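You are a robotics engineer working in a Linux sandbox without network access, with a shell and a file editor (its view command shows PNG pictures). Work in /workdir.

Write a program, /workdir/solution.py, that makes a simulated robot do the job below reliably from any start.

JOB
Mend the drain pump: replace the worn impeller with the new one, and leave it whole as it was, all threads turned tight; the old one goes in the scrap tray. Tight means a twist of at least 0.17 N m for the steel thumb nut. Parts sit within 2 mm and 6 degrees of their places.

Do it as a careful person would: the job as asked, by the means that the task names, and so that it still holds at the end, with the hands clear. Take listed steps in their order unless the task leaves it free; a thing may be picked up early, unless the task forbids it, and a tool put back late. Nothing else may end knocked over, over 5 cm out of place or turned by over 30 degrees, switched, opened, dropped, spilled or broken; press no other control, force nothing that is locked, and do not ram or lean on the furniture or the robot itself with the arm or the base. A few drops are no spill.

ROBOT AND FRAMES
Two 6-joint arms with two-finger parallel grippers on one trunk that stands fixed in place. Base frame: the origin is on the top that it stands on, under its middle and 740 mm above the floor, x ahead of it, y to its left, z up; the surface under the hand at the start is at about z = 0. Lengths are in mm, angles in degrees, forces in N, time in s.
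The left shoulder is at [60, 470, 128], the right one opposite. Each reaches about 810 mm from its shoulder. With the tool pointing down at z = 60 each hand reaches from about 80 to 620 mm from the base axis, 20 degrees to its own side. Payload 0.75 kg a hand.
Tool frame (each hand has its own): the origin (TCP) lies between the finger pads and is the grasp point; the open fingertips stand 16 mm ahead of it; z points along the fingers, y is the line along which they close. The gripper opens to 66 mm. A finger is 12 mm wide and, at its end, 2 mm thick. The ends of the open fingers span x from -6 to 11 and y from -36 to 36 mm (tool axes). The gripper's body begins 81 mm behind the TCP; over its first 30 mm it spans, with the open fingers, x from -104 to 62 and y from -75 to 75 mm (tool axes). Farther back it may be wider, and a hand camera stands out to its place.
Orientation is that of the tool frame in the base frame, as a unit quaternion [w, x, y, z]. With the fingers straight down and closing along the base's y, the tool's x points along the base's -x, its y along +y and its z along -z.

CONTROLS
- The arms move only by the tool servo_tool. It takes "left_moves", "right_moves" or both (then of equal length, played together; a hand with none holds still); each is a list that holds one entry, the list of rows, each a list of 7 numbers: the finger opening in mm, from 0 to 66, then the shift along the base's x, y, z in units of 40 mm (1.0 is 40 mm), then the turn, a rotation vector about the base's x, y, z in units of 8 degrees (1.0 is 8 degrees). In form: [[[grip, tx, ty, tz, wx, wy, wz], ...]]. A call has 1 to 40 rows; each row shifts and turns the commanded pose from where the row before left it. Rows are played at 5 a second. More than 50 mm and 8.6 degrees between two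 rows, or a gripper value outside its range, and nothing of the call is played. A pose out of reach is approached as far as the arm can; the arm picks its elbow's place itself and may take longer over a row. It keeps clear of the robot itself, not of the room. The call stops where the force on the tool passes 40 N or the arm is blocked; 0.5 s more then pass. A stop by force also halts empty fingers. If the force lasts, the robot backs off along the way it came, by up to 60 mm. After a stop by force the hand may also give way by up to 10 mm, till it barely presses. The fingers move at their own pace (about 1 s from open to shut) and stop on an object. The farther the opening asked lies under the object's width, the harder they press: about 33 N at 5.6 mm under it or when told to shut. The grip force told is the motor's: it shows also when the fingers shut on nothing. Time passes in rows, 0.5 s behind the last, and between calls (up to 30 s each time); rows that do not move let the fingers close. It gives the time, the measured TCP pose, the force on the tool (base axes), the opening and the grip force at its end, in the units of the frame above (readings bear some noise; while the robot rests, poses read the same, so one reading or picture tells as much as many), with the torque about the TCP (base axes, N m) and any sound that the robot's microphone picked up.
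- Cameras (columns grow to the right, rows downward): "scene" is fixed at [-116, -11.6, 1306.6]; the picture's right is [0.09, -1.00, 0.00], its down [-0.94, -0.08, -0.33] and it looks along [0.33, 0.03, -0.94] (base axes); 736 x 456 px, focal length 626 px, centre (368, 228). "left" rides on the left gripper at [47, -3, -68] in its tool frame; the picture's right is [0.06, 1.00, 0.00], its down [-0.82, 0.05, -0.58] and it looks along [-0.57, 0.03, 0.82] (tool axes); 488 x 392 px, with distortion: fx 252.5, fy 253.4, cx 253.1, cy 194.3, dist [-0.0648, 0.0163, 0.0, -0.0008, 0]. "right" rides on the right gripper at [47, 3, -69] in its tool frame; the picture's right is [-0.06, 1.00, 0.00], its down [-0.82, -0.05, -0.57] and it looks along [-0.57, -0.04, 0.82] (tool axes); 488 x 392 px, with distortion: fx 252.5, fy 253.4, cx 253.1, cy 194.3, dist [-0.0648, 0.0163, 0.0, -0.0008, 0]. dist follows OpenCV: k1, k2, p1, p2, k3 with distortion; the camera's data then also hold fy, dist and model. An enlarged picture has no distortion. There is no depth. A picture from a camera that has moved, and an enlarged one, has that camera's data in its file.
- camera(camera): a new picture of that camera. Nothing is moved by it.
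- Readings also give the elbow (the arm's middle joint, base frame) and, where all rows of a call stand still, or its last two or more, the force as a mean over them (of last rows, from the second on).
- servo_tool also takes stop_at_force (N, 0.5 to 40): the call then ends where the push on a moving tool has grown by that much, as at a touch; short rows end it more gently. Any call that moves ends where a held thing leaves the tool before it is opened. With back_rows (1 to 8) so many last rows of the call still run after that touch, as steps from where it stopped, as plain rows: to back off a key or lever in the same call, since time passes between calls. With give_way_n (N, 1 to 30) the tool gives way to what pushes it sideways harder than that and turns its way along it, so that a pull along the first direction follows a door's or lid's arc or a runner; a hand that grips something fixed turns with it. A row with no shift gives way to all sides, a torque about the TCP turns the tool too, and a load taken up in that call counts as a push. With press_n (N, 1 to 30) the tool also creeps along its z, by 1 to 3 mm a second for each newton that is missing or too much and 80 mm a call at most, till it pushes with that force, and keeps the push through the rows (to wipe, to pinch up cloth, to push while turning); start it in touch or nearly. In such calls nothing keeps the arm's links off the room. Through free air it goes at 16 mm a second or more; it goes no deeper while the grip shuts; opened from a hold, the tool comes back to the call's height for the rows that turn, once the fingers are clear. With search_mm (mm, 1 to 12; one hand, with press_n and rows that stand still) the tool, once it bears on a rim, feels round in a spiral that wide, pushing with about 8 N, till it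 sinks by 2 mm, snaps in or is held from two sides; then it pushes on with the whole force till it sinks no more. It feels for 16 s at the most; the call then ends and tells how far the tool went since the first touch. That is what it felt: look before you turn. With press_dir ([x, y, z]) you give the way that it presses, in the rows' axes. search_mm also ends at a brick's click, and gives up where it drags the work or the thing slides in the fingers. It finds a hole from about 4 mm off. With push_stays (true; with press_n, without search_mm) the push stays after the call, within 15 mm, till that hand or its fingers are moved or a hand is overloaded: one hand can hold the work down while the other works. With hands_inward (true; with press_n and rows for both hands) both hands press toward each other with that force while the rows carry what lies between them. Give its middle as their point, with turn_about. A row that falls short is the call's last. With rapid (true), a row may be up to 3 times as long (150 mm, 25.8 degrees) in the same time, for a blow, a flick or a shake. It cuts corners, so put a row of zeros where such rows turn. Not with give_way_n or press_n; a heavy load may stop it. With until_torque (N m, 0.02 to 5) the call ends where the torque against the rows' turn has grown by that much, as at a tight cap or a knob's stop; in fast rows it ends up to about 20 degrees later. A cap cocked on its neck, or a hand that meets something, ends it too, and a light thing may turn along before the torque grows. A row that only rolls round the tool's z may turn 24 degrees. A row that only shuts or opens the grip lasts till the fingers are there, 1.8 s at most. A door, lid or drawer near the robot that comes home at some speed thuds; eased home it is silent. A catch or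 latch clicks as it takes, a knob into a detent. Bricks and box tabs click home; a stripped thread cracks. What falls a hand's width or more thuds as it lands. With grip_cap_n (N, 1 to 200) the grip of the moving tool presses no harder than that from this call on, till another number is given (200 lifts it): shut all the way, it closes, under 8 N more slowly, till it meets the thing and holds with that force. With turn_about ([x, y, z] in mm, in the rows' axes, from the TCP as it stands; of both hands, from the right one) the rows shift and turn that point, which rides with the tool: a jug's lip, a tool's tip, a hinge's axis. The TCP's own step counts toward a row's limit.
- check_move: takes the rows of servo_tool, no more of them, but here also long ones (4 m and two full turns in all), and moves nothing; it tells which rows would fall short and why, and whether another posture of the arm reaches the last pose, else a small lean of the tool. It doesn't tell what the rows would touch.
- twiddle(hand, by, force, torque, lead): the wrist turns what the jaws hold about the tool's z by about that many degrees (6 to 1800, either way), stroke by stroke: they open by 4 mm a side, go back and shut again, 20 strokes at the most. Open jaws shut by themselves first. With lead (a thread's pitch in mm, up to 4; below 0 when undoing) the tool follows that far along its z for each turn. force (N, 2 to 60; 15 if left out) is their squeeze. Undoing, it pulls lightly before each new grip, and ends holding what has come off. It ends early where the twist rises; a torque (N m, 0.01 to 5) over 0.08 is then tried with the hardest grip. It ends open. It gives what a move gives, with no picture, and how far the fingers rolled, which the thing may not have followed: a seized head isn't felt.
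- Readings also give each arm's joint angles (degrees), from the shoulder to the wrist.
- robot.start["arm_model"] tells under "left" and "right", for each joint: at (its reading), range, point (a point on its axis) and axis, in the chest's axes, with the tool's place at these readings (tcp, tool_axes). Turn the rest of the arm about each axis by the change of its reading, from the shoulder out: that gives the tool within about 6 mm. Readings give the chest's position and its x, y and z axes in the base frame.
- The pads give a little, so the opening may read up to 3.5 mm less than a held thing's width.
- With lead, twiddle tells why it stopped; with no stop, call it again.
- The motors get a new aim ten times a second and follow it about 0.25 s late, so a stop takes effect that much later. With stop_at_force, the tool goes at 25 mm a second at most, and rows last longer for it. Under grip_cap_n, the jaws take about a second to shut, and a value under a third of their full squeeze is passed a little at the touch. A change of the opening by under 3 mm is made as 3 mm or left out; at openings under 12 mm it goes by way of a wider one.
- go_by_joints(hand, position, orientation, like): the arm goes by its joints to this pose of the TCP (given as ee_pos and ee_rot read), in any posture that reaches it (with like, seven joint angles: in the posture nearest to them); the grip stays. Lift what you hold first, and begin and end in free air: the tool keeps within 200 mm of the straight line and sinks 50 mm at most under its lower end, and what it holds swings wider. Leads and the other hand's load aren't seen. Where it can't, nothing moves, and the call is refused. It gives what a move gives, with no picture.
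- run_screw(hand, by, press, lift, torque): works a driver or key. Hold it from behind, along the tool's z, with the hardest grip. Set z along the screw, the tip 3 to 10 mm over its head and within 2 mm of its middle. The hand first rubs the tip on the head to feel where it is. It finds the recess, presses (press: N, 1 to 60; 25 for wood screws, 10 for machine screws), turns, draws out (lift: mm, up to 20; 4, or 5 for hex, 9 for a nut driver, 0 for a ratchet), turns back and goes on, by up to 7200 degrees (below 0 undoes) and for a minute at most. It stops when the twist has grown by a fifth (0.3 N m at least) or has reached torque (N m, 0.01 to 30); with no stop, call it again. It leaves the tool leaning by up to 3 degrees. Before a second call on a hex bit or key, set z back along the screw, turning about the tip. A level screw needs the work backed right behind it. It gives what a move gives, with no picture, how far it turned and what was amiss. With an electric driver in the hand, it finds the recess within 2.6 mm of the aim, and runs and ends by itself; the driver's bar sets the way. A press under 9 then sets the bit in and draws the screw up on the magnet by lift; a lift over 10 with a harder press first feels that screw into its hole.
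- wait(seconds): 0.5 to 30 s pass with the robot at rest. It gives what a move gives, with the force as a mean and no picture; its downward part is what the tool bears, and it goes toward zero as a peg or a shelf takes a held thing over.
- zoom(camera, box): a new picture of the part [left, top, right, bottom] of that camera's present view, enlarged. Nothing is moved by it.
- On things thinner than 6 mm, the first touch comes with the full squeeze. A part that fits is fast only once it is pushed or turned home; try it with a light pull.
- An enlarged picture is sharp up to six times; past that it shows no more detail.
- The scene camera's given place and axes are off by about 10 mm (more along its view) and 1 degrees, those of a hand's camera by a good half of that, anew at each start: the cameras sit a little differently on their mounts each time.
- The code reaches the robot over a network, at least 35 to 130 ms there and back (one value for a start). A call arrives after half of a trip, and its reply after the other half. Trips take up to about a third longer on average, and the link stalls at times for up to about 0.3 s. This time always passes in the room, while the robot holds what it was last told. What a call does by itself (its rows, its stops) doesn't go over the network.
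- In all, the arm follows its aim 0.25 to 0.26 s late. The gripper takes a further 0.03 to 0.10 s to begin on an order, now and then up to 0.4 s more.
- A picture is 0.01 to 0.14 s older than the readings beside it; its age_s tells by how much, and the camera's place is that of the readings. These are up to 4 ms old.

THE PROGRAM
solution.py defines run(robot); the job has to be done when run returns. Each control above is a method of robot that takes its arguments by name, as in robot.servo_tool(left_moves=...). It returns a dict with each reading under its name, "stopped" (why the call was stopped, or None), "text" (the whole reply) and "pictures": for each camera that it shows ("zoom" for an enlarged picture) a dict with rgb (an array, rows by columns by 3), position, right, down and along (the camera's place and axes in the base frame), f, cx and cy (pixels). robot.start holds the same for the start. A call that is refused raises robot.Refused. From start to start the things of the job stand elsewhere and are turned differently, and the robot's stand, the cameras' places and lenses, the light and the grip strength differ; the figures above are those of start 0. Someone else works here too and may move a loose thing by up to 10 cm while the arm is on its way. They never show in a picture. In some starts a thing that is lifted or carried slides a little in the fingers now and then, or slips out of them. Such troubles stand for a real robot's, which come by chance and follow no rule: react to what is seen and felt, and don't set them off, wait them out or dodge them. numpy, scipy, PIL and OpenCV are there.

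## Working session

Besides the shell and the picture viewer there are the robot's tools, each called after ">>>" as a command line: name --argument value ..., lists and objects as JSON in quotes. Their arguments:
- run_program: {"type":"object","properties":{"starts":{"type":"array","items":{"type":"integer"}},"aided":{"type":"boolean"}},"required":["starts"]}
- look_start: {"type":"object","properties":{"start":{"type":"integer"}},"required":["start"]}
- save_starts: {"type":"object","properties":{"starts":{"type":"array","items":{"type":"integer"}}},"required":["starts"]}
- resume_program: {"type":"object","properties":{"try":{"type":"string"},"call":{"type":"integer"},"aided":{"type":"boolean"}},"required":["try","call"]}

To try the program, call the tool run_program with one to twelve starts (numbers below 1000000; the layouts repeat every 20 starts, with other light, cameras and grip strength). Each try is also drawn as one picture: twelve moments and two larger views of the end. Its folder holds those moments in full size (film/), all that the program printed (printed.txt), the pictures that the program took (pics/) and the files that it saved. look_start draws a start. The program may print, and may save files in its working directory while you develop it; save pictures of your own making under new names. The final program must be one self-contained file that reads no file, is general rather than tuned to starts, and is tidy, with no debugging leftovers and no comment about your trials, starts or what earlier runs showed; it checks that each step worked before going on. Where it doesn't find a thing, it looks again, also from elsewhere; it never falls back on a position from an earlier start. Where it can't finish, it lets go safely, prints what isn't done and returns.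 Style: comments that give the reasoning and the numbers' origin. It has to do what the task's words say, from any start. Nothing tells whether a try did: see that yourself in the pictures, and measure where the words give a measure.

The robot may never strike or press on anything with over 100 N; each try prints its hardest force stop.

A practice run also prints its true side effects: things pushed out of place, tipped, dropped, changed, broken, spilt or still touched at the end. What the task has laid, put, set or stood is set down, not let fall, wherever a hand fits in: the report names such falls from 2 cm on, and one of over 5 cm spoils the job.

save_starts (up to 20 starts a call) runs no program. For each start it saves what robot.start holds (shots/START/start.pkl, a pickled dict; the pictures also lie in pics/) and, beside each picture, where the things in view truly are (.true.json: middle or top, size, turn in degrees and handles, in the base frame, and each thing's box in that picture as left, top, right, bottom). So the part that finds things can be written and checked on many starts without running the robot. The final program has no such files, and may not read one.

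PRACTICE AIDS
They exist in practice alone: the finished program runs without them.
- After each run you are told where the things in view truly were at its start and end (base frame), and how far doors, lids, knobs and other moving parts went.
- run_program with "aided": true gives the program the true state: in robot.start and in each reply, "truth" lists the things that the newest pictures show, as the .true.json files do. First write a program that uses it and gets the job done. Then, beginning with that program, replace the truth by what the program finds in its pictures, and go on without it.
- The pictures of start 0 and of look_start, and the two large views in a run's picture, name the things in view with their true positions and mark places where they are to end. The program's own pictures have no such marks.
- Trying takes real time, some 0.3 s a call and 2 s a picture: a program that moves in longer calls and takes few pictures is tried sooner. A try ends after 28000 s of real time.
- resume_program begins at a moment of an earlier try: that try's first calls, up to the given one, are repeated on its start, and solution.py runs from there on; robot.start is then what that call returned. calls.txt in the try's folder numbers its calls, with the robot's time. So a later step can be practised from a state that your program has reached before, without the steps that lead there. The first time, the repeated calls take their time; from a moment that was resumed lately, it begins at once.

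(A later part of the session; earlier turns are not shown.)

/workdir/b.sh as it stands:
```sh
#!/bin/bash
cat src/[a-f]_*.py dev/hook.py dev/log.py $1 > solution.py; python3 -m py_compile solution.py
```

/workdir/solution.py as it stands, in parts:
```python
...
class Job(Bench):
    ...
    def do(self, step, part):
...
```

```bash
cd /workdir && cat src/f_work.py; cat dev/hook.py dev/log.py dev/full.py dev/lg.sh
```

```text
# ---------------------------------------------------------------- the work

class Job(Bench):

    # -------- who does what, and where the parts wait

    def obstacles(self, part):
        """Points on the edges of the pump, the scrap tray and the other parts."""
        bodies = [(self.pump_solids() + [OUTLET], self.pump), ([SCRAP_TRAY], self.tray),
                  *((other.solids, other.pose) for other in self.lying_about(part))]
        return np.vstack([apply(T, points) for solids, T in bodies for solid in solids
                          for points, _ in solid.outline(1000 * UP, 10)])

    def clashes(self, T, part, obstacles):
        """A count of what the hand at T, opened for this part, would come too near to. The robot's pole
        stands on the base's axis."""
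        body = apply(T, BODY)
        return (within_hand(apply(inv(T), obstacles), part.width + 17).sum() + self.table.near_leaflet(body, 25).sum()
                + 5 * ((norm(body[:, :2], axis=1) < 75) | (body[:, 2] < 10)).sum())

    def free_spot(self, part, hands):
        """A pose on the bare mat or in the parts tray where the first of these hands can stand a part with the
        fingers straight down, and a second can too if it leans. It is the nearest to the pump, or the
        easiest for both hands."""
        table, hand, obstacles = self.table, hands[0], self.obstacles(part)
        now = self.home(part) if self.place(part) is None else upright(self.place(part))
        room = table.room - max(part.radius, part.width / 2 + 15)
        points = table.POINTS[::2, ::2].reshape(-1, 3)
        points = points[(table.at(room, points) > 8) & (np.abs(hand.distance(points) - 410) < 155)]
        near = [h.shoulder for h in hands] if hands[1:] else [self.pump[:3, 3]]
        points = points[np.argsort(norm(points[:, None] - near, axis=2).max(1))]
        others = [(other, other.pose) for other in self.lying_about(part)]
        others += [(other, other.spot) for other in self.parts if other is not part and other.spot is not None]
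        for margin, point in itertools.product((25, 8), points):
            turn = rot_z(hand.azimuth(point) - hand.azimuth(now[:3, 3]))  # the wrist stays straight
            spot = pose(turn @ now[:3, :3], point + table.floor(point) * UP)
            footing = part.footing(spot)
            # A finger needs 22 mm between two parts.
            if table.at(room, footing).min() > margin and all(
                    norm(footing[:, None] - other.footing(T), axis=2).min() > part.radius + other.radius + 22 + margin
                    for other, T in others):
                poses = [h.within_reach(tool(apply(spot, part.pinch * UP), h.azimuth(point), at=PINCH),
                                        8 if h is hand else 25) for h in hands]
                if not any(T[2, 2] > -0.7 or self.clashes(T, part, obstacles) for T in poses):
                    return spot
        raise Trouble(f"there is no free place for the {part.name}")

    def plan(self):
        """Gives each part to a hand that reaches its seat upright, and a place to wait. The scrap tray is on
        the right and the parts tray on the left, so an impeller may have to change hands on the mat."""
        wishes = {self.worn: self.right, self.new: self.left}
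        for part in self.parts:
            seat, wish = self.home(part)[:3, 3], wishes.get(part, self.hand_for(self.pump[:3, 3]))
            part.hand, part.spot = wish if wish.distance(seat) < 550 else self.hand_for(seat), None
        if self.worn.fitted:
            for part, wish in wishes.items():
                if part.hand is not wish:
                    part.spot = self.free_spot(part, (part.hand, wish))
            for part in (self.cover, self.strainer, *self.nuts):
                if part.fitted:
                    part.spot = self.free_spot(part, (part.hand,))
        note("plan", self.tray[:3, 3], [(p.name[:5], p.hand.name, None if p.spot is None else p.spot[:3, 3].tolist()) for p in self.parts])  # DBG

    # -------- taking and setting down

    def grasp(self, hand, part, to):
        """The tool's pose for taking a part, leaning so far that the arm reaches the part's next pose too.
        On the table the wrist turns, and leans further, where that keeps the hand clear."""
        at = self.place(part)
        here, there = (apply(T, part.pinch * UP) for T in (at, to))
        lean = max(hand.lean_needed(tool(point, hand.azimuth(point), at=PINCH)) for point in (here, there))
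        yaw = hand.azimuth(here)
        if part.fitted:
            return tool(here, yaw, lean, PINCH)
        if not part.round:  # the wrist is to be straight where the cover's turn matters
            yaw += wrap(hand.azimuth(there) + bearing(at[:3, 0]) - bearing(to[:3, 0]) - yaw, 180)
        turns = np.roll([0, 45, -45, 90, -90, 22, -22, 68, -68, 135, -135], -part.misses)
        options = [tool(here, yaw + turn, lean + more, PINCH) for more in (0, 10, 20, 30) for turn in turns]
        obstacles = self.obstacles(part)
        return min(options, key=lambda T: (hand.spare_reach(T) < 5 or abs(hand.roll(T)) > 160,
                                           self.clashes(T, part, obstacles)))

    def reach_for(self, hand, part, to):
        """Brings the open fingers round a part, with a look from 65 mm and one from 20 mm above it."""
        self.go(hand, hand.within_reach(shift(z=65) @ self.grasp(hand, part, to), 8), grip=part.width + 17)
        self.see(hand, part, 30)
        grasp = self.grasp(hand, part, to)
        note("grasp", hand.roll(grasp), tilt(grasp @ pose(DOWN)))  # DBG
        above = hand.within_reach(shift(z=20) @ grasp, 8)
        hand.move(above)
        hand.trim(above, within=(2, 5, 2))
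        self.see(hand, part, 8)
        grasp = shift(*(apply(self.place(part), part.pinch * UP) - apply(grasp, PINCH))) @ grasp
        hand.nudge(*hand.error(grasp), rows=3)
        hand.trim(grasp)

    def take(self, hand, part, to):
        """Takes a part off the pump or the table, to be brought to this pose."""
        self.reach_for(hand, part, to)
        if abs(hand.set_grip(0, grip_cap_n=part.squeeze) - part.width) > 2.5:
            note("missed", hand.gap, view=hand.look())  # DBG
            part.misses += 1
            raise Trouble(f"the fingers miss the {part.name}")
        hand.part, hand.held = part, inv(hand.pose) @ self.place(part)
        if part.fitted:
            self.pull(hand, part.entry + 10)
        else:
            hand.rise(25)
        part.fitted, part.pose = False, None
        self.see_held(hand)

    def fetch(self, hand, part, to):
        """Gets a part into this hand. One that only the other hand gets at, or this one only by leaning far,
        is first brought to a better place."""
        if part.fitted:
            first, awkward = part.hand, False
        else:
            awkward = self.grasp(hand, part, to)[2, 2] > -np.cos(np.radians(15))
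            first = self.hand_for(part.pose[:3, 3]) if awkward else hand
        if awkward or first is not hand:
            spot = self.free_spot(part, (hand,) if first is hand else (part.hand, self.other(part.hand)))
            self.take(first, part, spot)
            self.put_down(first, spot[:3, 3])
        self.take(hand, part, to)

    def let_go(self, hand):
        part, hand.part = hand.part, None
        hand.set_grip(part.width + 14)
        hand.rise(32)

    def standing(self, hand, point):
        """The tool's pose, with the wrist straight, that holds its part upright with the foot at this point."""
        turn = rot_z(hand.azimuth(point) - bearing(-hand.pose[:3, 0]))
        return pose(turn @ upright(self.place(hand.part))[:3, :3], point) @ inv(hand.held)

    def put_down(self, hand, point):
        """Stands the held part on a level surface at this point."""
        part = hand.part
        self.go(hand, hand.within_reach(self.standing(hand, point + 25 * UP), 3))
        self.see_held(hand)
        hand.move(self.standing(hand, point + 12 * UP))
        hand.trim(self.standing(hand, point + 12 * UP), within=(6, 6, 2.5))
        free = hand.force[2]
        for _ in range(3):
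            above = self.place(part)[2, 3] - point[2]
            note("down", above, hand.force)  # DBG
            if above < 1.5 or hand.force[2] - free > 6:  # the readings' height is good to 1.5 mm
                break
            hand.nudge(-(above + 1) * UP, rows=int(above / 5) + 1)
        part.pose = upright(self.place(part))
        part.pose[2, 3] = point[2]
        self.let_go(hand)
        self.see(hand, part, 8)

    # -------- fitting

    def goal(self, hand, above):
        """The tool's pose that holds its part upright this far above its seat, with the wrist's roll kept."""
        part = hand.part
        home, now = self.home(part, above), self.place(part)
        yaw = bearing(now[:3, 0]) - bearing(home[:3, 0]) + hand.azimuth(home[:3, 3]) - hand.azimuth(now[:3, 3])
        return home @ pose(rot_z(yaw if part.round else 180 * round(yaw / 180))) @ inv(hand.held)

    def off_axis(self, hand):
        """The held part's height over its seat, and the shift and turn that would bring it onto its axis."""
        above = (inv(self.home(hand.part)) @ self.place(hand.part))[2, 3]
        return (above, *hand.error(self.goal(hand, above), hand.held[:3, 3]))

    def line_up(self, hand):
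        """Steers the part to within 0.7 mm of its axis while it comes down to 3 mm above the entry. Joints
        that keep moving the same way don't stick, and the chamfers take up 1.3 mm."""
        for _ in range(12):
            above, offset, turn = self.off_axis(hand)
            clearance = above - hand.part.entry
            if clearance < 6 and norm(offset[:2]) < 0.7 and norm(turn) < 1:
                break
            hand.nudge(0.6 * offset - np.clip(0.6 * (clearance - 3), -3, 7) * UP, 0.6 * turn * (norm(turn) > 0.6),
                       hand.held[:3, 3])
        note("lined", _, above, offset, turn, hand.force)  # DBG

    def ease_in(self, hand):
        """Wiggles the part down as far as it can go without being screwed; False if it won't.

        The arm gives about 0.7 N for each mm that the command lies beyond it, so the push is bounded both by
        the force that is read and by that lead. A part that seems to pass its seat is sliding in the pads.
        """
        part, rest, free = hand.part, hand.part.rest, hand.force[2]
        above, offset, _ = self.off_axis(hand)
        lead = stalls = 0
        while above > rest - 1.5 and stalls < (5 if above > rest + 2 else 1 if part.push < 10 else 2):
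            entered, force = above < part.entry - 2.5, hand.force
            down = min(7, max(above - rest, 0) + 4, 6 + 2 * part.push - lead) * (force[2] - free < part.push)
            # Beyond the 6 N that friction can account for, a sideways force is given way to.
            aside = 0.6 * offset * (not entered) + 0.4 * unit(force * [1, 1, 0]) * max(0, norm(force[:2]) - 6)
            hand.wiggle(aside - down * UP, part.wiggle, 0 if entered or stalls < 2 else 1 + stalls)
            before, (above, offset, _) = above, self.off_axis(hand)
            lead += down - (before - above)
            stalls = stalls + 1 if before - above < 0.7 else 0
            note("ease", above, offset[:2], hand.force, down, lead, stalls)  # DBG
        hand.nudge(max(0, lead - 3) * UP)
        return above <= rest + 2

    def insert(self, hand):
        """Puts the held part into its place on the pump and lets go of it."""
        part, height = hand.part, hand.part.entry + 18
        ready = self.standing(hand, self.home(part, height)[:3, 3]) if part.round else self.goal(hand, height)
        self.go(hand, hand.within_reach(ready, 2))
        for _ in range(4):
            self.see_pump(hand)
            self.see_held(hand)
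            self.line_up(hand)
            if self.ease_in(hand):
                part.fitted, part.offset = True, part.rest * UP
                return self.let_go(hand)
            self.pull(hand, part.entry + 15)
        raise Trouble(f"the {part.name} does not go into its place")

    def pull(self, hand, height):
        """Draws the held part up to this height over its seat. The impeller sits so tight on its shaft that a
        straight pull would lift the pump, so it is twisted off. The pump starts to tip at 8 N: a part that
        holds against 7 N is left where it is."""
        part, start = hand.part, hand.aim[2, 3]
        if part.solids is IMPELLER:
            ends = hand.roll_range(hand.pose)
            for sweep in range(16):
                if self.off_axis(hand)[0] > part.entry + 1:
                    break
                hand.spin_to(0.85 * ends[sweep % 2], rise=4 * (hand.force[2] > -7))
                note("pull", self.off_axis(hand)[0], hand.force)  # DBG
            hand.spin_to(0)
        for rise in (12, None):
            hand.rise(rise or max(0, height - self.off_axis(hand)[0]) + 8)
            note("lift", self.off_axis(hand)[0], hand.force)  # DBG
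            if hand.force[2] < -7:
                hand.nudge((start - hand.aim[2, 3]) * UP, rows=8)
                part.fitted = True
                self.let_go(hand)
                raise Trouble(f"the {part.name} does not come off")

    # -------- the nuts

    def take_hold(self, hand, nut, roll, squeeze, point=PINCH):
        """Rolls the open fingers to this angle, brings this point of them to the nut and shuts them. A light
        grip needs less centring, and a hand that is corrected at each stroke chases the pump over the mat."""
        hand.spin_to(roll)
        offset = apply(self.place(nut), nut.pinch * UP) - apply(hand.pose, point)
        hand.trim(shift(*offset) @ hand.pose, within=(2, 2.5, 9) if squeeze > 10 else (3.5, 3, 9))
        if abs(hand.set_grip(0, grip_cap_n=squeeze) - nut.width) > 2.5:
            raise Trouble("the fingers miss a thumb nut")

    def turn(self, hand, nut, angle, press=0, point=PINCH):
        """Turns the gripped nut clockwise by this angle and follows it along its thread. False if the
        fingers have come closer, for then they are sliding off its rim."""
        hand.spin(angle, -PITCH * angle / 360 - press, point)
        note("turn", angle, hand.gap, hand.twist, hand.force)  # DBG
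        return hand.gap > nut.width - 1.6

    def gauge(self, hand, nut):
        """Lets go of the nut, straightens the wrist and measures how high the nut stands, to about 0.6 mm."""
        hand.spin_to(0, grip=nut.width + 12)
        if not self.see_fitted(hand, nut):
            raise Trouble("a thumb nut is not on its stud")
        return nut.rise

    def unscrew(self, hand, nut):
        """Turns a nut back until it is seen a turn from the end of its thread, and then nearly two turns more.
        The first stroke has to break it loose; after that a light grip keeps the arm from dragging the pump."""
        self.reach_for(hand, nut, self.place(nut))
        low, high = hand.roll_range(hand.pose)
        squeeze, beyond = 33, 0
        for _ in range(int(4 * 360 * THREAD / PITCH / (high - low))):
            self.take_hold(hand, nut, low, squeeze)
            self.turn(hand, nut, low - high)
            beyond += (high - low) * (nut.rise > THREAD - 1.1)
            squeeze = 10 if self.gauge(hand, nut) > 0.35 else 33
            if beyond > 600:
                return hand.rise(25)
        raise Trouble("a thumb nut does not come loose")

    def run_down(self, hand, nut):
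        """Turns a nut on with a light grip until it is about half a turn above its seat."""
        low, high = hand.roll_range(hand.pose)
        left = np.inf
        for _ in range(int(4 * 360 * THREAD / PITCH / (high - low))):
            if self.gauge(hand, nut) < 0.9 or left < high - low:
                return
            left = 360 * (nut.rise - 0.6) / PITCH
            self.take_hold(hand, nut, high, 10)
            self.turn(hand, nut, min(high - low, left), press=3 * (nut.rise > THREAD - 0.8))
        raise Trouble("a thumb nut does not take its thread")

    def tighten(self, hand, nut):
        """Feels for the nut's seat in short steps, then tightens it.

        Past the seat the twist grows by 0.022 N m a degree, and pads that slip round a tight nut walk off it.
        So it is held in their middle, 2 mm beside the tool's axis, and with 22 N, which slips at 0.26 N m
        and so bounds the twist of the step that meets the seat.
        """
        low, high = hand.roll_range(hand.pose)
        middle = PINCH + [2, 0, 0]
        for _ in range(6):
            hand.spin_to(0.6 * high)
            hand.spin(10)
            friction = hand.twist  # the last joint's own
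            self.take_hold(hand, nut, 0.6 * high - 10, 22, middle)
            holds = True
            while holds and hand.twist - friction < 0.12 and hand.roll(hand.aim) > low + 45:
                holds = self.turn(hand, nut, 16, point=middle)
            if holds and hand.twist - friction >= 0.12:
                hand.set_grip(0, grip_cap_n=33)
                for _ in range(9):
                    if not self.turn(hand, nut, 3, point=middle):
                        break
                    if hand.twist - friction > TIGHT:
                        note("tight", hand.twist - friction, friction)  # DBG
                        return
            self.gauge(hand, nut)
        raise Trouble("a thumb nut does not get tight")

    # -------- the steps of the job; each can be taken up again after a mishap

    def find_spare(self, part):
        if part.pose is None:
            self.find_loose(part, self.table.POINTS[self.table.blue].mean(0))

    def set_aside(self, part):
        if part.fitted:
            if part in self.nuts:
                self.unscrew(part.hand, part)
            self.take(part.hand, part, part.spot)
            self.put_down(part.hand, part.spot[:3, 3])

    def see_tray(self):
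        hand = self.right
        self.go(hand, hand.watching(self.tray[:3, 3], 130))
        tray, share = find_tray(hand.look(), self.tray[:3, 3], 120, [(self.pump_solids(), self.pump), *self.carried(hand)])
        if share < 0.2:  # the fingers and the impeller hide half of it
            raise Trouble("the scrap tray is not where it was")
        self.tray = tray

    def scrap(self, part):
        """Sees to it that the part stands in the scrap tray."""
        if not part.fitted:
            self.see_tray()
            if within_tray(self.tray, part.pose[:3, 3]):
                return self.see(self.right, part, 30)
        self.fetch(self.right, part, self.tray)
        self.see_tray()
        self.put_down(self.right, apply(self.tray, TRAY_FLOOR * UP))

    def put_on(self, part):
        if not part.seated:
            self.fetch(part.hand, part, self.home(part, part.entry + 5))
            self.insert(part.hand)
            if not (self.see_fitted(part.hand, part) and part.seated):
                raise Trouble(f"the {part.name} does not sit right")

    def screw_on(self, nut):
        hand = nut.hand
        self.put_on(nut)
        self.reach_for(hand, nut, self.place(nut))
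        self.run_down(hand, nut)
        self.tighten(hand, nut)
        if self.gauge(hand, nut) > 2:
            self.unscrew(hand, nut)
            raise Trouble("a thumb nut jams above its seat")
        hand.rise(25)

    def back_off(self):
        """Stands down what is still held, opens the fingers and parks both hands."""
        for hand in self.hands:
            part = hand.part
            if part and hand.gap > part.width - 5:
                self.put_down(hand, self.free_spot(part, (hand,))[:3, 3])
            elif part:
                part.pose, hand.part = self.place(part), None
            hand.set_grip(max(hand.gap, 45))
            hand.park()

    def recover(self, part):
        """Looks anew at the pump, the table and the part."""
        self.back_off()
        self.find_pump_again(part)
        self.survey()
        if not self.on_pump(part):
            self.find_loose(part, self.home(part)[:3, 3] if part.pose is None else part.pose[:3, 3])
        self.plan()

    def do(self, step, part):
        for attempt in range(7):
            try:
                if attempt:
                    self.recover(part)
                return step(part)
            except Trouble:
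                trace()  # DBG
                if attempt == 6:
                    raise

    def mend(self):
        self.calibrate_hands()
        self.survey()
        self.plan()
        steps = [(self.find_spare, self.new),
                 *((self.set_aside, part) for part in (*self.nuts, self.cover, self.strainer)),
                 (self.scrap, self.worn),
                 *((self.put_on, part) for part in (self.new, self.strainer, self.cover)),
                 *((self.screw_on, nut) for nut in self.nuts),
                 (self.scrap, self.worn)]
        for k, (step, part) in enumerate(steps):
            stage(self, k, step.__name__, part)  # DBG
            self.do(step, part)
        self.back_off()




# ======== dev hooks
import os, pickle, time, copyreg
np.set_printoptions(precision=2, suppress=True, linewidth=200)
import builtins
say=builtins.print
_LOG=[]
def print(*a):
    if not _LOG: _LOG.append(open('log.txt','w',buffering=1))
    say(*a,file=_LOG[0])
class Rec:
    me=None
    def __init__(s, robot): s.r=robot; s.start=robot.start; s.Refused=robot.Refused; s.n=0; s.clock=0; s.truth=robot.start.get('truth'); Rec.me=s
    def watch(s):
        old=s.__dict__.setdefault('old',{}); new={}
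        for t in s.truth:
            if 'centre' in t: new.setdefault(t['name'],[]).append(np.r_[t['centre'],t['yaw'],t['tilt']])
        for name,xs in new.items():
            for x in xs:
                o=old.setdefault(name,[]); k=min(range(len(o)),key=lambda k:norm(o[k][:3]-x[:3]),default=None)
                if k is None or (name=='steel thumb nut' and len(o)<2 and norm(o[k][:3]-x[:3])>20): o.append(x); continue
                fixed=name.endswith(('tray','leaflet','motor'))
                if norm(o[k][:3]-x[:3])>(2.5 if fixed else 8) or abs(o[k][4]-x[4])>(2 if fixed else 8) or fixed and abs(wrap(o[k][3]-x[3]))>2.5:
                    print(s.n,'TRUTH',name,o[k],'->',x); o[k]=x
    def __getattr__(s, k):
        def f(**kw):
            r=getattr(s.r,k)(**kw); s.n+=1; s.clock=r.get('clock',s.clock)
            if r.get('truth'): s.truth=r['truth']; s.watch()
            e=[l for l in extra(r) if 'as much as was asked' not in l] if not r.get('pictures') else []
            if e: print('   [%d %s]'%(s.n,k),' | '.join(e)[:260])
            return r
        return f
VIEWS=[]
def keep(view,tag,**kw):
    d={k:v for k,v in view.__dict__.items() if k!='image'}; d.update(kw,tag=tag); VIEWS.append(d)
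def overlay(view,items,name=None,sc=2):
    im=cv2.resize(view.rgb,None,fx=sc,fy=sc,interpolation=cv2.INTER_CUBIC)
    for k,(solids,T) in enumerate(items):
        _,px,_=match(view,solids,T,[o for j,o in enumerate(items) if j!=k],spacing=3)
        for u in np.round((px+.5)*sc-.5).astype(int): im[u[1],u[0]]=[(255,0,255),(255,255,0),(255,0,0),(0,255,255)][k%4]
    if name: cv2.imwrite(name+'.jpg',im[...,::-1],[cv2.IMWRITE_JPEG_QUALITY,93])
    return im
def note(tag,*a,view=None,items=()):
    n=Rec.me.n if Rec.me else 0
    print(n,'%.0f'%Rec.me.clock if Rec.me else '',tag,*[round(float(x),2) if isinstance(x,(float,np.floating)) else x for x in a])
    if view is not None and Rec.me:
        os.makedirs('v',exist_ok=True)
        while os.path.exists('v/%04d_%s.pkl'%(n,tag)): tag+='x'
        overlay(view,items,'v/%04d_%s'%(n,tag),1)
        d={k:v for k,v in view.__dict__.items() if k!='image'}; d.update(tag=tag,poses=[T for _,T in items]); pickle.dump(d,open('v/%04d_%s.pkl'%(n,tag),'wb'))
def true_thing(robot,name): return [t for t in robot.truth or [] if t['name']==name and 'centre' in t]
def tt(robot,name): return [(t['centre'],t['yaw'],t['tilt']) for t in true_thing(robot,name)]
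def show(h,t=''):
    T=h.pose; print('  ',t,'n',h.robot.n,'p',T[:3,3],'lean',swing(-UP,T[:3,2])[:2],'F',h.value('ft_force'),'T',h.value('ft_torque'),'gap',h.gap,h.value('gripper_force'),'roll %.1f'%h.roll(h.read))
def extra(r): return [l for l in r['text'].split('\n') if not l.startswith(('left_','right_','chest','clock','head pan','left j','right j'))]
SOLIDS=('IMPELLER','STRAINER','COVER','NUT')
def mkview(d):
    v=View.__new__(View); v.__dict__.update(d); v.image=cv2.GaussianBlur(16*np.sqrt(v.rgb.astype(np.float32)+4),(0,0),0.7); return v
def save_job(job,name):
    ix=lambda p: None if p is None else job.parts.index(p)
    d=dict(n=Rec.me.n,state={k:v for k,v in job.left.state.items() if k!='pictures'},
        hands=[dict({k:v for k,v in h.__dict__.items() if k not in('robot','state')},part=ix(h.part)) for h in job.hands],
        parts=[{k:v for k,v in p.__dict__.items() if k in('fitted','pose','offset','spot','misses')}|{'hand':p.hand and p.hand.name} for p in job.parts],
        job={k:v for k,v in job.__dict__.items() if k not in('robot','left','right','hands','parts','nuts','cover','strainer','worn','new','table')},table=job.table and job.table.__dict__)
    pickle.dump(d,open('ck_%s.pkl'%name,'wb')); print('CKPT',name,Rec.me.n)
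def load_job(robot,path,start=8):
    d=pickle.load(open(path,'rb')); now=robot.start; robot.start=pickle.load(open('/workdir/shots/%d/start.pkl'%(start%20),'rb'))
    job=Job(robot); robot.start=now; robot.n=d['n']; st=job.left.state; st.update(d['state']); st.update(now)
    for h,x in zip(job.hands,d['hands']):
        h.__dict__.update(x); h.part=None if x.get('part') is None else job.parts[x['part']]
    for p,x in zip(job.parts,d.get('parts',[])): p.__dict__.update(x); p.hand=x.get('hand') and getattr(job,x['hand'])
    if d.get('table'): job.table=Table.__new__(Table); job.table.__dict__.update(d['table'])
    job.__dict__.update(d.get('job',{})); print('resume off',norm(np.array(d['state']['left_ee_pos'])-st['left_ee_pos']))
    return job,d
def map_picture(job,name='map'):
    t=job.table; im=np.zeros((*t.mat.shape,3),np.uint8); im[:]=70; im[t.blue]=(255,90,0); im[t.red]=(0,0,255); im[t.mat]=(60,140,60); im[t.from_leaflet<4]//=2
    im=cv2.resize(im,None,fx=2,fy=2,interpolation=cv2.INTER_NEAREST); P=lambda p:(int((p[1]+640)/2),int(p[0]/2))
    for p in t.things: cv2.circle(im,P(p),5,(0,255,255),1)
    for p in job.parts:
        for q in [] if p.spot is None else p.footing(p.spot): cv2.circle(im,P(q),int(p.radius/2),(255,255,255) if p.hand is job.left else (255,0,255),1)
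    cv2.polylines(im,[np.array([P(p) for p in apply(job.pump,[(-80,-55,0),(80,-55,0),(80,55,0),(-80,55,0)])])],True,(255,255,255),1)
    if job.tray is not None: cv2.polylines(im,[np.array([P(p) for p in apply(job.tray,[(-75,-60,0),(75,-60,0),(75,60,0),(-75,60,0)])])],True,(255,255,255),1)
    cv2.imwrite(name+'.png',im[::-1,::-1])
def guarded(f):
    def run(robot):
        import traceback
        try: f(robot)
        except Exception: t=traceback.format_exc(); print(t); say('\n'.join(l[:160] for l in t.split('\n') if l.startswith('  File') or l[:1].isalpha() or l[:1]=='<')[-500:])
    return run
def trace():
    import traceback; t=traceback.extract_tb(sys.exc_info()[2]); m='MISHAP %d %s %s'%(Rec.me.n,sys.exc_info()[1],'>'.join(f.name for f in t)); print(m); say(m)
import sys
def stage(job,k,name,part):
    save_job(job,str(k)); print('=== STAGE',k,name,part.name,Rec.me.n,'%.0f'%Rec.me.clock); Rec.stage=(k,name,part.name)
    if k==0: map_picture(job)
def rel(job,h,tag):
    T=inv(job.home(h.part))@h.pose@h.held
    print('  ',h.robot.n,tag,T[:3,3],'tilt',swing(UP,T[:3,2])[:2],'yaw %.1f'%bearing(T[:3,0]),'F',h.value('ft_force'),'t',h.state['clock']); return T[2,3]
@guarded
def run(robot):
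    robot=Rec(robot); job=Job(robot); t0=time.time()
    try: job.mend(); say('DONE')
    except Trouble as e: say('TROUBLE',e,getattr(Rec,'stage',''),robot.n); print('TROUBLE',e); save_job(job,'end')
    print('real',time.time()-t0)
#!/bin/bash
# lg.sh run_dir from to [grep -v pattern]
awk -v a=$2 -v b=$3 '{n=$1+0; if ($1 ~ /^[0-9]+$/) cur=n; if (cur>=a && cur<=b) print}' runs/$1/log.txt | grep -v "${4:-CKPT}" | sed 's/  */ /g; s/\[ /[/g; s/ \]/]/g' | cut -c1-170
```

```bash
cd /workdir
./b.sh dev/full.py
```

```text
(no output)
```

>>> run_program --starts '[1,2,4,9,10,11]' --aided true

```text
start 1: the program ran to its end; ended at 908 s after 624 calls; force stops 0; side effects: none; picture: runs/031_start1/film.png
truly, at the start (base frame, mm): pump motor middle [185.0, -85.0, 56.0], turned -98.0 degrees; new impeller middle [310.0, 265.0, 18.0], turned -90.0 degrees; pump cover middle [182.0, -84.0, 113.0], turned -98.0 degrees; steel thumb nut middle [190.0, -25.0, 103.0], turned -98.0 degrees; steel thumb nut middle [174.0, -144.0, 103.0], turned -98.0 degrees; scrap tray top [298.0, -265.0, 4.0], turned -94.0 degrees; scrap tray middle [298.0, -265.0, 18.0], turned -94.0 degrees; pump parts tray middle [300.0, 325.0, 8.0], turned -90.0 degrees; pump leaflet middle [530.0, -115.0, 133.0], turned -84.0 degrees
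truly, at the end (base frame, mm): pump motor middle [183.0, -87.0, 56.0], turned -99.0 degrees; new impeller middle [179.0, -86.0, 82.0], turned -98.0 degrees; pump cover middle [180.0, -87.0, 113.0], turned -99.0 degrees; steel thumb nut middle [189.0, -27.0, 103.0], turned -27.0 degrees; steel thumb nut middle [170.0, -146.0, 103.0], turned -32.0 degrees; worn impeller middle [298.0, -266.0, 18.0], turned -132.0 degrees; scrap tray top [298.0, -265.0, 4.0], turned -94.0 degrees; pump parts tray middle [300.0, 325.0, 8.0], turned -90.0 degrees; scrap tray middle [298.0, -265.0, 18.0], turned -94.0 degrees; pump leaflet middle [530.0, -115.0, 133.0], turned -84.0 degrees
MISHAP 185 the thumb nut has left the fingers do>set_aside>put_down>go>travel>move>play
DONE

start 2: the program ran to its end; ended at 807 s after 593 calls; force stops 0; side effects: none; picture: runs/031_start2/film.png
truly, at the start (base frame, mm): pump motor middle [370.0, 9.0, 56.0], turned -125.0 degrees; new impeller middle [357.0, 299.0, 18.0], turned -83.0 degrees; lint strainer middle [367.0, 11.0, 95.0], turned -125.0 degrees; pump cover middle [367.0, 11.0, 113.0], turned -125.0 degrees; steel thumb nut middle [402.0, 60.0, 103.0], turned -125.0 degrees; steel thumb nut middle [333.0, -38.0, 103.0], turned -125.0 degrees; scrap tray top [418.0, -198.0, 4.0], turned -92.0 degrees; scrap tray middle [418.0, -198.0, 18.0], turned -92.0 degrees; pump leaflet middle [605.0, 37.0, 133.0], turned -91.0 degrees; pump parts tray middle [339.0, 358.0, 8.0], turned -83.0 degrees
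truly, at the end (base frame, mm): pump motor middle [365.0, 16.0, 56.0], turned -120.0 degrees; new impeller middle [362.0, 18.0, 82.0], turned -100.0 degrees; lint strainer middle [362.0, 17.0, 95.0], turned -120.0 degrees; pump cover middle [362.0, 17.0, 113.0], turned -121.0 degrees; steel thumb nut middle [392.0, 70.0, 103.0], turned -79.0 degrees; steel thumb nut middle [332.0, -34.0, 103.0], turned -55.0 degrees; worn impeller middle [414.0, -200.0, 18.0], turned 176.0 degrees; scrap tray top [418.0, -198.0, 4.0], turned -92.0 degrees; pump parts tray middle [339.0, 358.0, 8.0], turned -83.0 degrees; scrap tray middle [418.0, -198.0, 18.0], turned -92.0 degrees
DONE

start 4: the program ran to its end; ended at 861 s after 605 calls; force stops 0; side effects: none; picture: runs/031_start4/film.png
truly, at the start (base frame, mm): pump motor middle [338.0, -33.0, 56.0], turned -42.0 degrees; new impeller middle [345.0, 230.0, 18.0], turned -70.0 degrees; lint strainer middle [336.0, -35.0, 95.0], turned -42.0 degrees; pump cover middle [336.0, -35.0, 113.0], turned -42.0 degrees; steel thumb nut middle [291.0, 5.0, 103.0], turned -42.0 degrees; steel thumb nut middle [381.0, -75.0, 103.0], turned -42.0 degrees; scrap tray top [373.0, -282.0, 4.0], turned -75.0 degrees; scrap tray middle [373.0, -282.0, 18.0], turned -75.0 degrees; pump parts tray middle [315.0, 283.0, 8.0], turned -70.0 degrees; pump leaflet middle [612.0, -52.0, 133.0], turned -89.0 degrees
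truly, at the end (base frame, mm): pump motor middle [323.0, -37.0, 56.0], turned -37.0 degrees; new impeller middle [320.0, -40.0, 82.0], turned -118.0 degrees; lint strainer middle [321.0, -40.0, 95.0], turned -37.0 degrees; pump cover middle [320.0, -41.0, 113.0], turned -37.0 degrees; steel thumb nut middle [272.0, -4.0, 103.0], turned 62.0 degrees; steel thumb nut middle [368.0, -76.0, 103.0], turned 71.0 degrees; worn impeller middle [374.0, -281.0, 18.0], turned -68.0 degrees; scrap tray top [373.0, -282.0, 4.0], turned -75.0 degrees; scrap tray middle [373.0, -282.0, 18.0], turned -75.0 degrees; pump parts tray middle [315.0, 283.0, 8.0], turned -70.0 degrees
DONE

start 9: the program ran to its end; ended at 802 s after 528 calls; force stops 0; side effects: none; picture: runs/031_start9/film.png
truly, at the start (base frame, mm): pump motor middle [312.0, 50.0, 56.0], turned -109.0 degrees; new impeller middle [307.0, 282.0, 18.0], turned -90.0 degrees; lint strainer middle [308.0, 51.0, 95.0], turned -109.0 degrees; pump cover middle [308.0, 51.0, 113.0], turned -109.0 degrees; steel thumb nut middle [328.0, 108.0, 103.0], turned -109.0 degrees; steel thumb nut middle [289.0, -6.0, 103.0], turned -109.0 degrees; scrap tray top [262.0, -210.0, 4.0], turned -99.0 degrees; scrap tray middle [262.0, -210.0, 18.0], turned -99.0 degrees; pump leaflet middle [558.0, -10.0, 133.0], turned -86.0 degrees; pump parts tray middle [297.0, 342.0, 8.0], turned -90.0 degrees
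truly, at the end (base frame, mm): pump motor middle [305.0, 51.0, 56.0], turned -112.0 degrees; new impeller middle [302.0, 53.0, 82.0], turned -100.0 degrees; pump cover middle [302.0, 54.0, 113.0], turned -112.0 degrees; steel thumb nut middle [324.0, 108.0, 103.0], turned -10.0 degrees; steel thumb nut middle [280.0, -3.0, 103.0], turned -45.0 degrees; worn impeller middle [260.0, -208.0, 18.0], turned -150.0 degrees; scrap tray top [262.0, -210.0, 4.0], turned -99.0 degrees; pump parts tray middle [297.0, 342.0, 8.0], turned -90.0 degrees; scrap tray middle [262.0, -210.0, 18.0], turned -99.0 degrees
MISHAP 287 the strainer is not where it was do>put_on>fetch>take>reach_for>see
DONE

start 10: the program ran to its end; ended at 914 s after 612 calls; force stops 0; side effects: none; picture: runs/031_start10/film.png
truly, at the start (base frame, mm): pump motor middle [284.0, -49.0, 56.0], turned -131.0 degrees; new impeller middle [345.0, 240.0, 18.0], turned -100.0 degrees; lint strainer middle [282.0, -47.0, 95.0], turned -131.0 degrees; pump cover middle [282.0, -47.0, 113.0], turned -131.0 degrees; steel thumb nut middle [321.0, -2.0, 103.0], turned -131.0 degrees; steel thumb nut middle [242.0, -92.0, 103.0], turned -131.0 degrees; scrap tray top [357.0, -347.0, 4.0], turned -88.0 degrees; pump leaflet middle [546.0, -95.0, 133.0], turned -90.0 degrees; scrap tray middle [357.0, -347.0, 18.0], turned -88.0 degrees; pump parts tray middle [346.0, 301.0, 8.0], turned -100.0 degrees
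truly, at the end (base frame, mm): pump motor middle [286.0, -59.0, 56.0], turned -131.0 degrees; lint strainer middle [283.0, -57.0, 95.0], turned -131.0 degrees; pump cover middle [283.0, -58.0, 113.0], turned -131.0 degrees; steel thumb nut middle [323.0, -12.0, 103.0], turned -104.0 degrees; steel thumb nut middle [244.0, -102.0, 103.0], turned -35.0 degrees; worn impeller middle [354.0, -346.0, 18.0], turned -164.0 degrees; scrap tray top [357.0, -347.0, 4.0], turned -88.0 degrees; scrap tray middle [357.0, -347.0, 18.0], turned -88.0 degrees; pump parts tray middle [346.0, 301.0, 8.0], turned -100.0 degrees
MISHAP 354 the cover has left the fingers do>put_on>insert>go>travel>move>play
DONE

start 11: the program ran to its end; ended at 972 s after 659 calls; force stops 0; side effects: none; picture: runs/031_start11/film.png
truly, at the start (base frame, mm): pump motor middle [337.0, 80.0, 56.0], turned -121.0 degrees; new impeller middle [340.0, 340.0, 18.0], turned -79.0 degrees; lint strainer middle [334.0, 82.0, 95.0], turned -121.0 degrees; pump cover middle [334.0, 82.0, 113.0], turned -121.0 degrees; steel thumb nut middle [365.0, 133.0, 103.0], turned -121.0 degrees; steel thumb nut middle [303.0, 31.0, 103.0], turned -121.0 degrees; scrap tray top [344.0, -179.0, 4.0], turned -67.0 degrees; scrap tray middle [344.0, -179.0, 18.0], turned -67.0 degrees; pump leaflet middle [575.0, -69.0, 133.0], turned -82.0 degrees; pump parts tray middle [319.0, 397.0, 8.0], turned -79.0 degrees
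truly, at the end (base frame, mm): pump motor middle [335.0, 81.0, 56.0], turned -123.0 degrees; lint strainer middle [332.0, 83.0, 95.0], turned -123.0 degrees; pump cover middle [332.0, 84.0, 113.0], turned -123.0 degrees; steel thumb nut middle [365.0, 133.0, 103.0], turned -7.0 degrees; steel thumb nut middle [299.0, 33.0, 104.0], turned -97.0 degrees; worn impeller middle [343.0, -184.0, 18.0], turned 178.0 degrees; scrap tray top [344.0, -179.0, 4.0], turned -67.0 degrees; scrap tray middle [344.0, -179.0, 18.0], turned -67.0 degrees; pump leaflet middle [575.0, -69.0, 133.0], turned -82.0 degrees; pump parts tray middle [318.0, 398.0, 8.0], turned -79.0 degrees
MISHAP 176 the thumb nut has left the fingers do>set_aside>take>pull>rise>play
MISHAP 504 the thumb nut has left the fingers do>screw_on>put_on>insert>go>travel>move>play
MISHAP 557 the thumb nut does not sit right do>screw_on>put_on
MISHAP 576 the thumb nut is not where it was do>screw_on>put_on>fetch>take>reach_for>see
MISHAP 595 the thumb nut is not where it was do>screw_on>put_on>fetch>take>reach_for>see
MISHAP 621 a thumb nut is not on its stud do>screw_on>run_down>gauge
MISHAP 640 the thumb nut is not where it was do>screw_on>put_on>fetch>take>reach_for>see
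MISHAP 659 the thumb nut is not where it was do>screw_on>put_on>fetch>take>reach_for>see
TROUBLE the thumb nut is not where it was (10, 'screw_on', 'thumb nut') 659
```

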